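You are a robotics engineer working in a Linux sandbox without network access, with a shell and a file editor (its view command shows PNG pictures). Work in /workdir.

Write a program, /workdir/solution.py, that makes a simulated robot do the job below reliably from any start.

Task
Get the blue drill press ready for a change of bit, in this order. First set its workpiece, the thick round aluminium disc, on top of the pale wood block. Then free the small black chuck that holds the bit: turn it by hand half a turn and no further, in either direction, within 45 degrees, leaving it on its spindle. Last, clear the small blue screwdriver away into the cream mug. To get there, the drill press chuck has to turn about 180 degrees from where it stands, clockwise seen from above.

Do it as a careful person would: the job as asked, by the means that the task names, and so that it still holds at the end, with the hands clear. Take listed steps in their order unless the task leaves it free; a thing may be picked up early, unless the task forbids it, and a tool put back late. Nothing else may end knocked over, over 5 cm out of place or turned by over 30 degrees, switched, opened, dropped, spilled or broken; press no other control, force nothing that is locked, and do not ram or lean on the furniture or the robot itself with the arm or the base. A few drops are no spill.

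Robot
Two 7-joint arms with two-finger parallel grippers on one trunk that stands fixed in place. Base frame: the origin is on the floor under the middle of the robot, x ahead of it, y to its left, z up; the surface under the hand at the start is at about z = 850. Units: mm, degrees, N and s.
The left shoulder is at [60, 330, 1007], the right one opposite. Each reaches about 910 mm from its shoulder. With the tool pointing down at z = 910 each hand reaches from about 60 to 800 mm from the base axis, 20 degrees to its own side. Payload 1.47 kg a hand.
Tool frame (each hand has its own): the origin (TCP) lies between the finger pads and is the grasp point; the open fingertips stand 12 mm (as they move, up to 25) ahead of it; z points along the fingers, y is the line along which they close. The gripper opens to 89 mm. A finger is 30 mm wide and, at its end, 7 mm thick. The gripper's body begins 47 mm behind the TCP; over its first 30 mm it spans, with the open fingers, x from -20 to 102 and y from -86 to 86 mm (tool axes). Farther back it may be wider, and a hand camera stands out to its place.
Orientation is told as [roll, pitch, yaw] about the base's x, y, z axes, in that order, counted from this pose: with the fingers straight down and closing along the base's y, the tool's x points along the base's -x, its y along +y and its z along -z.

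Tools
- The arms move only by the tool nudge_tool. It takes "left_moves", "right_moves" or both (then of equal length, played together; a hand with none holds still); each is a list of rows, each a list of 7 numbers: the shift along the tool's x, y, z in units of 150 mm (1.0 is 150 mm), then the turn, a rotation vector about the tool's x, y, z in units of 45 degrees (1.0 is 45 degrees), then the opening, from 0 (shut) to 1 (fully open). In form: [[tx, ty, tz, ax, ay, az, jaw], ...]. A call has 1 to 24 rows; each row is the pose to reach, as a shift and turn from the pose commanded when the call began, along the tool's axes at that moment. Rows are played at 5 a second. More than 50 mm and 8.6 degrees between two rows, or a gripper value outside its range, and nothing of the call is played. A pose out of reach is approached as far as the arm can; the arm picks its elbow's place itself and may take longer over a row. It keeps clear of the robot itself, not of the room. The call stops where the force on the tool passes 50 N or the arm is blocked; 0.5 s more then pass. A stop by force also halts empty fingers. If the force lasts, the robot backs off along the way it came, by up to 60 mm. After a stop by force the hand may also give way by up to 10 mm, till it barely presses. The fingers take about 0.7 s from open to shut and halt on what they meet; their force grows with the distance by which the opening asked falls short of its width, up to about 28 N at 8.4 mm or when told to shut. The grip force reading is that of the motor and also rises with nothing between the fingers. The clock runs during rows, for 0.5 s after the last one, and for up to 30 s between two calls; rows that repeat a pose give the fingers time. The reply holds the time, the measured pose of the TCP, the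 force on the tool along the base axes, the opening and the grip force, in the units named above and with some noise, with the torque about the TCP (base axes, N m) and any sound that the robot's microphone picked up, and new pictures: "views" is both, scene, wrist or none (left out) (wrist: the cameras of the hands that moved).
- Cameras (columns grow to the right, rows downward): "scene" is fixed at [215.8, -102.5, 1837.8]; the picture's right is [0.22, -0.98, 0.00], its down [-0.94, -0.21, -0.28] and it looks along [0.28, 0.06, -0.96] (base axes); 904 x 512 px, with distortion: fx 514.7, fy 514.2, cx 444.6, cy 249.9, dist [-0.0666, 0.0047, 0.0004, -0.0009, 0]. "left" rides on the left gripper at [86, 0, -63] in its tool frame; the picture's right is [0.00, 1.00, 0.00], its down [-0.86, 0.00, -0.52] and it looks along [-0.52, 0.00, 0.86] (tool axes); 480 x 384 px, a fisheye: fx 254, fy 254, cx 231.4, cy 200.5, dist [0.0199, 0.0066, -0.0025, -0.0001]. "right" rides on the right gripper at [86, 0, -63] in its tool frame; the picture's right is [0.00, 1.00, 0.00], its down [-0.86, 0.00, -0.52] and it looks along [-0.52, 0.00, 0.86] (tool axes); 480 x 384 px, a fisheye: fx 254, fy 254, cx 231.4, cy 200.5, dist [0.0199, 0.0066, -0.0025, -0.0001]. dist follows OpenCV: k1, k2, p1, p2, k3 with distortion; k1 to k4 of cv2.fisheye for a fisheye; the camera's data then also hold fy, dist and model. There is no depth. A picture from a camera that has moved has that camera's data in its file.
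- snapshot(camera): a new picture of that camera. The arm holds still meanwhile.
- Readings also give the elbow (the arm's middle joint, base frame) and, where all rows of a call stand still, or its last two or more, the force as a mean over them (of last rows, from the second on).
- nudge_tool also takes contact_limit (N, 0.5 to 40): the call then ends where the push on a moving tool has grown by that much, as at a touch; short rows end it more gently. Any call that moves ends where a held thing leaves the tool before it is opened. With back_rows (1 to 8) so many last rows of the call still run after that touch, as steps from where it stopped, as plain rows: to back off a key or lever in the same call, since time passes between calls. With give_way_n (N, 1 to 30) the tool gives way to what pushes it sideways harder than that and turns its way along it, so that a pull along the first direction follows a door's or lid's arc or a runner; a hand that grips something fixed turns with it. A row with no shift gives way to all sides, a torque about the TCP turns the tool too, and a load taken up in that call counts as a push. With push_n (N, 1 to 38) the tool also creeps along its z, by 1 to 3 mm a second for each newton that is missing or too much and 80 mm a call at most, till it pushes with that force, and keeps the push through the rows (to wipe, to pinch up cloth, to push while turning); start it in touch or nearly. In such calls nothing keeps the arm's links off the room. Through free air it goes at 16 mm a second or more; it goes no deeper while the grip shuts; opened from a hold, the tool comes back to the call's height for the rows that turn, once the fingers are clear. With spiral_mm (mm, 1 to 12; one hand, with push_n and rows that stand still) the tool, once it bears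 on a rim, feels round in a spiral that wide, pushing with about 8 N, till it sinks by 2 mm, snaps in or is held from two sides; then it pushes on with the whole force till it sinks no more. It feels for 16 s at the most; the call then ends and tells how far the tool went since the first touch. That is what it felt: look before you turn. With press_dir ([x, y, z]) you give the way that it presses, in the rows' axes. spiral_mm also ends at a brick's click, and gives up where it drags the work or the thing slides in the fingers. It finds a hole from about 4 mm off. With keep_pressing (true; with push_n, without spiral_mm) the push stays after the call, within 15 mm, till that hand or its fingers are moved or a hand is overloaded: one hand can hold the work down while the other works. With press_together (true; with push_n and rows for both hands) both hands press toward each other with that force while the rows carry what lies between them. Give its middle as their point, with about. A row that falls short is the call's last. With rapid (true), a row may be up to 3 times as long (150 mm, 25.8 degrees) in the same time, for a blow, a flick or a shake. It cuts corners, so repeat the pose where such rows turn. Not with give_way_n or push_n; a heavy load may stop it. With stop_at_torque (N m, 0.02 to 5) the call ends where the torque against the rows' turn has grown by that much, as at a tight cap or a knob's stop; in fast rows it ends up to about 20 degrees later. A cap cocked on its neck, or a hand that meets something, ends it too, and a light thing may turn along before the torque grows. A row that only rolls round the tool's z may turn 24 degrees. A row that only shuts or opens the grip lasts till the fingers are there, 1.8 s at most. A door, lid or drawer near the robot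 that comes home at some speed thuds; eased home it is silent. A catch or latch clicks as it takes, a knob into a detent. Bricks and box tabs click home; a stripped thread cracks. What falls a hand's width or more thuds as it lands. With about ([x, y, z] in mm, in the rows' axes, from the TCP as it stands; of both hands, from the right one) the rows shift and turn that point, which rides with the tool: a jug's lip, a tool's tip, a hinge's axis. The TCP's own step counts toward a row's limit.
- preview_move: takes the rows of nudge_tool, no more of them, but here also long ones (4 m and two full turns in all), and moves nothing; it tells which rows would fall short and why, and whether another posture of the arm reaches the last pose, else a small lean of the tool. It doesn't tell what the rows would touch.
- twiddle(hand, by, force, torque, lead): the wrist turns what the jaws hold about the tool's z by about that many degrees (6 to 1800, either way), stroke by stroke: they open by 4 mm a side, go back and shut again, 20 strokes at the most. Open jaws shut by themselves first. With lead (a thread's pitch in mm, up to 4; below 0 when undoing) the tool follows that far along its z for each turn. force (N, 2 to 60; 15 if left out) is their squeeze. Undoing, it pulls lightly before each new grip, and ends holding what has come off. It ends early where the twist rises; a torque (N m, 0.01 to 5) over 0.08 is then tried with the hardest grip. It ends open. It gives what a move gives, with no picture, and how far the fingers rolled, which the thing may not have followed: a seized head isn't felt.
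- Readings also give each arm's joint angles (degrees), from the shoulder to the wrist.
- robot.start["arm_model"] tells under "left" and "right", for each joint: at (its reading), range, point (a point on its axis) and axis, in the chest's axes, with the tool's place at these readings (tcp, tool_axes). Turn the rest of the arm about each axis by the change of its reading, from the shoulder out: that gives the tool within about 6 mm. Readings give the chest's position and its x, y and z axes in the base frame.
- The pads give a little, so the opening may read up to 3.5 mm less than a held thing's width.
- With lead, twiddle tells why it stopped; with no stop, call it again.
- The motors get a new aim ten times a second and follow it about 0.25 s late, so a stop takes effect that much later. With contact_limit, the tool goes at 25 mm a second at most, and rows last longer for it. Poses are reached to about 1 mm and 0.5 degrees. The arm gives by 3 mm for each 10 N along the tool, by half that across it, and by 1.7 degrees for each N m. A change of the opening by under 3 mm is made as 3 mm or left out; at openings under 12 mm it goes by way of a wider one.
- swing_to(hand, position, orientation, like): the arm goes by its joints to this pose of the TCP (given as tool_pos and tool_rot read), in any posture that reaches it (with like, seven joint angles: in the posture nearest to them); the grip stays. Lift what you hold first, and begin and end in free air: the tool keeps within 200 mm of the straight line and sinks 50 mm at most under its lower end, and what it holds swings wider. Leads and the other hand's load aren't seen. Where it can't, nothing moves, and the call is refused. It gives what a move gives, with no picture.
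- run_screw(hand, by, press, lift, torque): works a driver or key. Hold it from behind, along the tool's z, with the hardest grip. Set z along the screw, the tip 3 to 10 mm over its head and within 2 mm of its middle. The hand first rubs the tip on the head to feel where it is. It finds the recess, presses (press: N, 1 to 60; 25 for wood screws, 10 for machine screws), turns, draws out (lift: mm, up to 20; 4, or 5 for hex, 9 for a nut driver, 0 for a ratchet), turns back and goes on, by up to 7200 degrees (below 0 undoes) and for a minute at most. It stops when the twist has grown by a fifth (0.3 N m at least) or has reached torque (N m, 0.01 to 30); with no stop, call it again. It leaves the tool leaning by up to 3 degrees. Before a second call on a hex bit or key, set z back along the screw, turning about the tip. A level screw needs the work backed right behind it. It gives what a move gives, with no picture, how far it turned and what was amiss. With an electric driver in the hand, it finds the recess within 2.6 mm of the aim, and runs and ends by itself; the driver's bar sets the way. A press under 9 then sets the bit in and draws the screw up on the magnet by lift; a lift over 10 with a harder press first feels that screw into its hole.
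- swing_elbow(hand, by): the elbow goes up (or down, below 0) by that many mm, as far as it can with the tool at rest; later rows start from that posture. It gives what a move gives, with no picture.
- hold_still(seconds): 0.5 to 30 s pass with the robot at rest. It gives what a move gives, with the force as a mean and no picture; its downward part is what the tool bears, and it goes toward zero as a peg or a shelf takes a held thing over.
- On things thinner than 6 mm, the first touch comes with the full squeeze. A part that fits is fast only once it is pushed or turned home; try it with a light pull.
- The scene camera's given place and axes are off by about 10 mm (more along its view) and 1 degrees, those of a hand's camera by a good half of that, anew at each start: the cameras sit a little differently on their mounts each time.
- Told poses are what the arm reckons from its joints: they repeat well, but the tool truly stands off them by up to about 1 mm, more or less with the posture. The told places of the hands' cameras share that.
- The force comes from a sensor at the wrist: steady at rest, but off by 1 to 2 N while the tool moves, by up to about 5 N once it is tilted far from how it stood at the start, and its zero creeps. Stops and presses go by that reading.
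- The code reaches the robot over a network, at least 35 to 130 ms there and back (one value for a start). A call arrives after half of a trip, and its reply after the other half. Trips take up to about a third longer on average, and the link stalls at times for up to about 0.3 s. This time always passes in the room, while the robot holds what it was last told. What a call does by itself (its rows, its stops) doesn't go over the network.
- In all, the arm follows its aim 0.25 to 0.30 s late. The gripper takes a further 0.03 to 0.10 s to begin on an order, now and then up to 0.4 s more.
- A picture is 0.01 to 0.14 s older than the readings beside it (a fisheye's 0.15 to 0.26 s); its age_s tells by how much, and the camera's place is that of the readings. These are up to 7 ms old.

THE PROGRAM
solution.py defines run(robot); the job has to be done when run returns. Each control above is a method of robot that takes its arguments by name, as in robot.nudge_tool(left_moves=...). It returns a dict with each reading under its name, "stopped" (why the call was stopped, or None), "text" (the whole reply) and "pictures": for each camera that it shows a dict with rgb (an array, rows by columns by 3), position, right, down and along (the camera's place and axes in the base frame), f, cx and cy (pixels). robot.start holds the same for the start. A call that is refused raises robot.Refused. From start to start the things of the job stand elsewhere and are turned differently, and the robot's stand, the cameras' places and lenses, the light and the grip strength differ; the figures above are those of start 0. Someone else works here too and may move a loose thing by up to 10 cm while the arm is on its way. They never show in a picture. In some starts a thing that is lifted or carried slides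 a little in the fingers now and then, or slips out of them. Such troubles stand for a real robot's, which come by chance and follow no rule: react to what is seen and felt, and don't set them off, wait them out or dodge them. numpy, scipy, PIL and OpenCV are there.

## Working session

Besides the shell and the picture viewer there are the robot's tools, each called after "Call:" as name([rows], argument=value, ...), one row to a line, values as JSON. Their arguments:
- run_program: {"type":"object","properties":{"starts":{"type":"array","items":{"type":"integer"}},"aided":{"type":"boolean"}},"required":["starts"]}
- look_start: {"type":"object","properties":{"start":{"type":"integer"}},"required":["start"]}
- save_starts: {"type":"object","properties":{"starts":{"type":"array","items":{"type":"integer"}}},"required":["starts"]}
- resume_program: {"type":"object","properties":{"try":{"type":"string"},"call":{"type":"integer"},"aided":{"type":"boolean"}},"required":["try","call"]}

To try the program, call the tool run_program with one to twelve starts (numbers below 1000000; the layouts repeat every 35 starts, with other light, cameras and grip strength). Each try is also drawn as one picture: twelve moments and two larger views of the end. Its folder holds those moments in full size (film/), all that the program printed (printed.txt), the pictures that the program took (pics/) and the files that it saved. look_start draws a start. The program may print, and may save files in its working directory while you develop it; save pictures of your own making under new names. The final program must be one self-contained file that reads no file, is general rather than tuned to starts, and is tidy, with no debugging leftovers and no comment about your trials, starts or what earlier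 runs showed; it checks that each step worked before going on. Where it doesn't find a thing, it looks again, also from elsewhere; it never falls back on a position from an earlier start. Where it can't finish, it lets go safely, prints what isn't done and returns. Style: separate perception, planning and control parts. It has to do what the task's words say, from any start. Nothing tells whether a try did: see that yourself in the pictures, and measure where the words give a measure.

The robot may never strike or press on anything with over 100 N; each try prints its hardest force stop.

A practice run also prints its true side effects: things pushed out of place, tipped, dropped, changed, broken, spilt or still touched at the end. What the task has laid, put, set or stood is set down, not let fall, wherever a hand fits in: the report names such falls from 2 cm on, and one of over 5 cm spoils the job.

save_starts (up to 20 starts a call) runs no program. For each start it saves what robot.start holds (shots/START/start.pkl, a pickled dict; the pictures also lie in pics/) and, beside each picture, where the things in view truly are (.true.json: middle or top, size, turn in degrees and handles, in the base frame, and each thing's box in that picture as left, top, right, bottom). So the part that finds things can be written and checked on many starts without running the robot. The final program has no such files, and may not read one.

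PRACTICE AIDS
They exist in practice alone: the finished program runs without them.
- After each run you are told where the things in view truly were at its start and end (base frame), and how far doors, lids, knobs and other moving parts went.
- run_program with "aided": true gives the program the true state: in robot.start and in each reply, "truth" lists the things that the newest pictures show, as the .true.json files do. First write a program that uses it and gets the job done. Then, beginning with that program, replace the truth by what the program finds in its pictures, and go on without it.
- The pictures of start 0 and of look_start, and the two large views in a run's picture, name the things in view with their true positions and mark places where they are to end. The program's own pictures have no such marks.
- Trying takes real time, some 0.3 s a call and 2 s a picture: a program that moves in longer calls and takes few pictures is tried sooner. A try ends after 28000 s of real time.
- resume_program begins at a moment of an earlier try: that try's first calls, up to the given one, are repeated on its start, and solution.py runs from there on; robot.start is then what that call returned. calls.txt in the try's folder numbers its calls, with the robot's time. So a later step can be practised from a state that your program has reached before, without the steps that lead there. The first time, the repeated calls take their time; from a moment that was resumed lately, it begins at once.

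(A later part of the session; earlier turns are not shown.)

View /workdir/runs/032_start124/film.png

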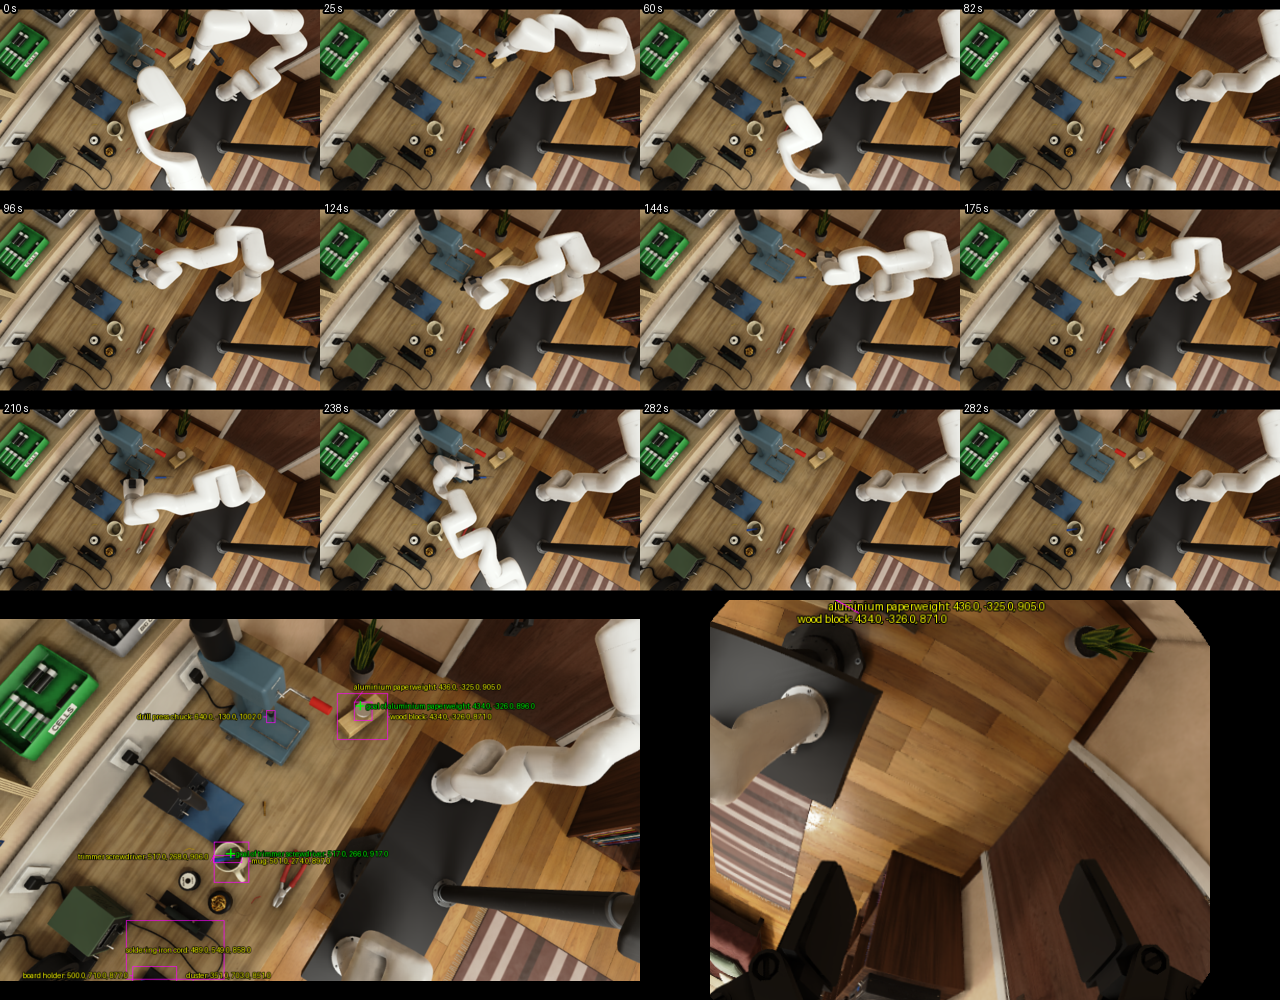

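View /workdir/runs/031_start122/film.png

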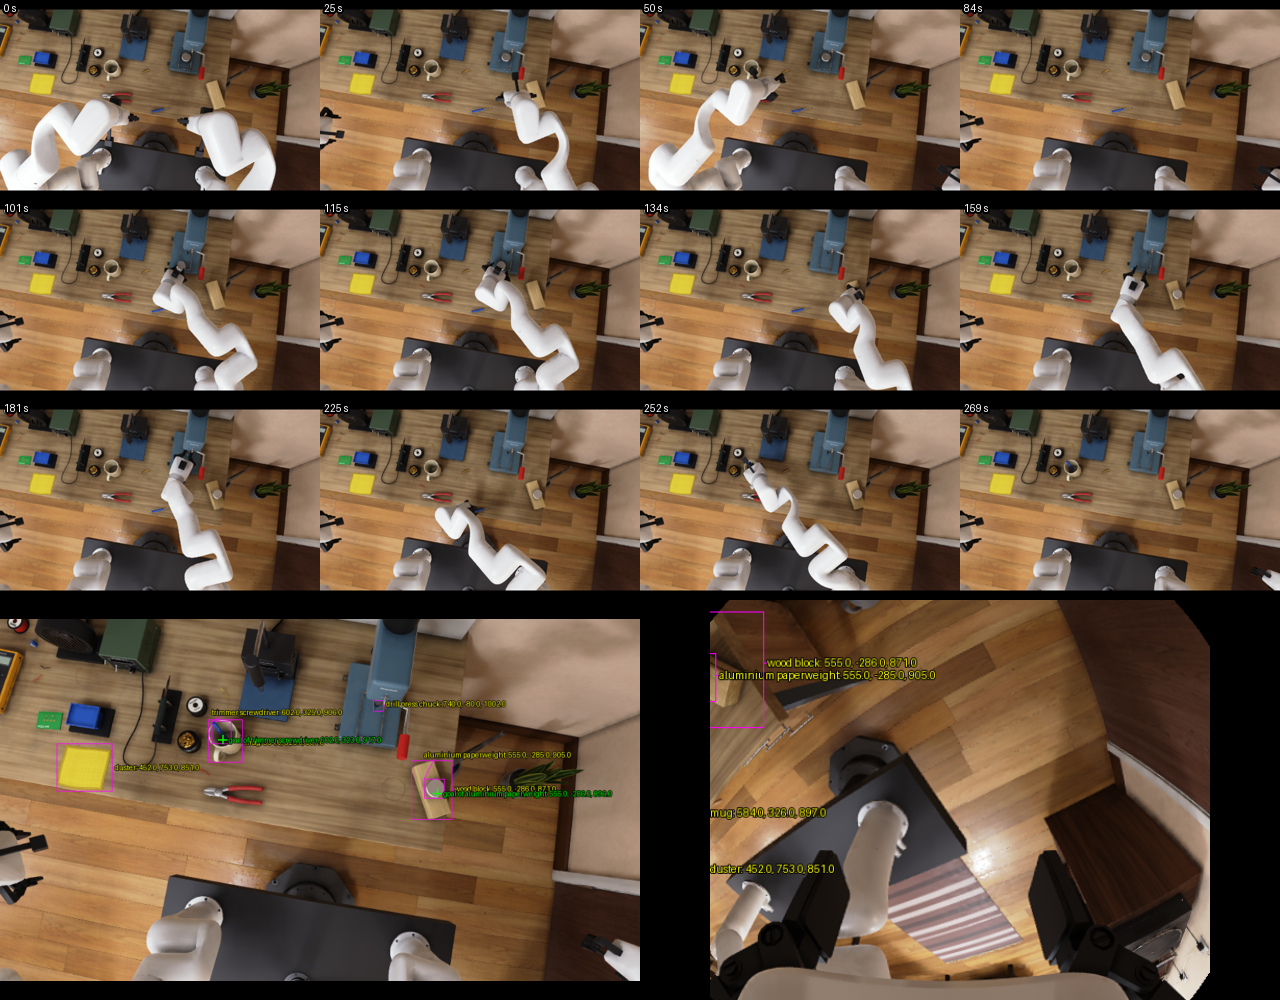

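```bash
cd /workdir && md5sum solution.py && cat src/*.py | md5sum && tail -3 solution.py && cat runs/03[12]_*/printed.txt | sort | uniq -c
```

```text
5730fc11a0e35f8948c0809eccff0834  solution.py
5730fc11a0e35f8948c0809eccff0834  -

def run(robot):
    Job(robot).run()
     24 Done.
      2 move_disc: the disc slipped out
```

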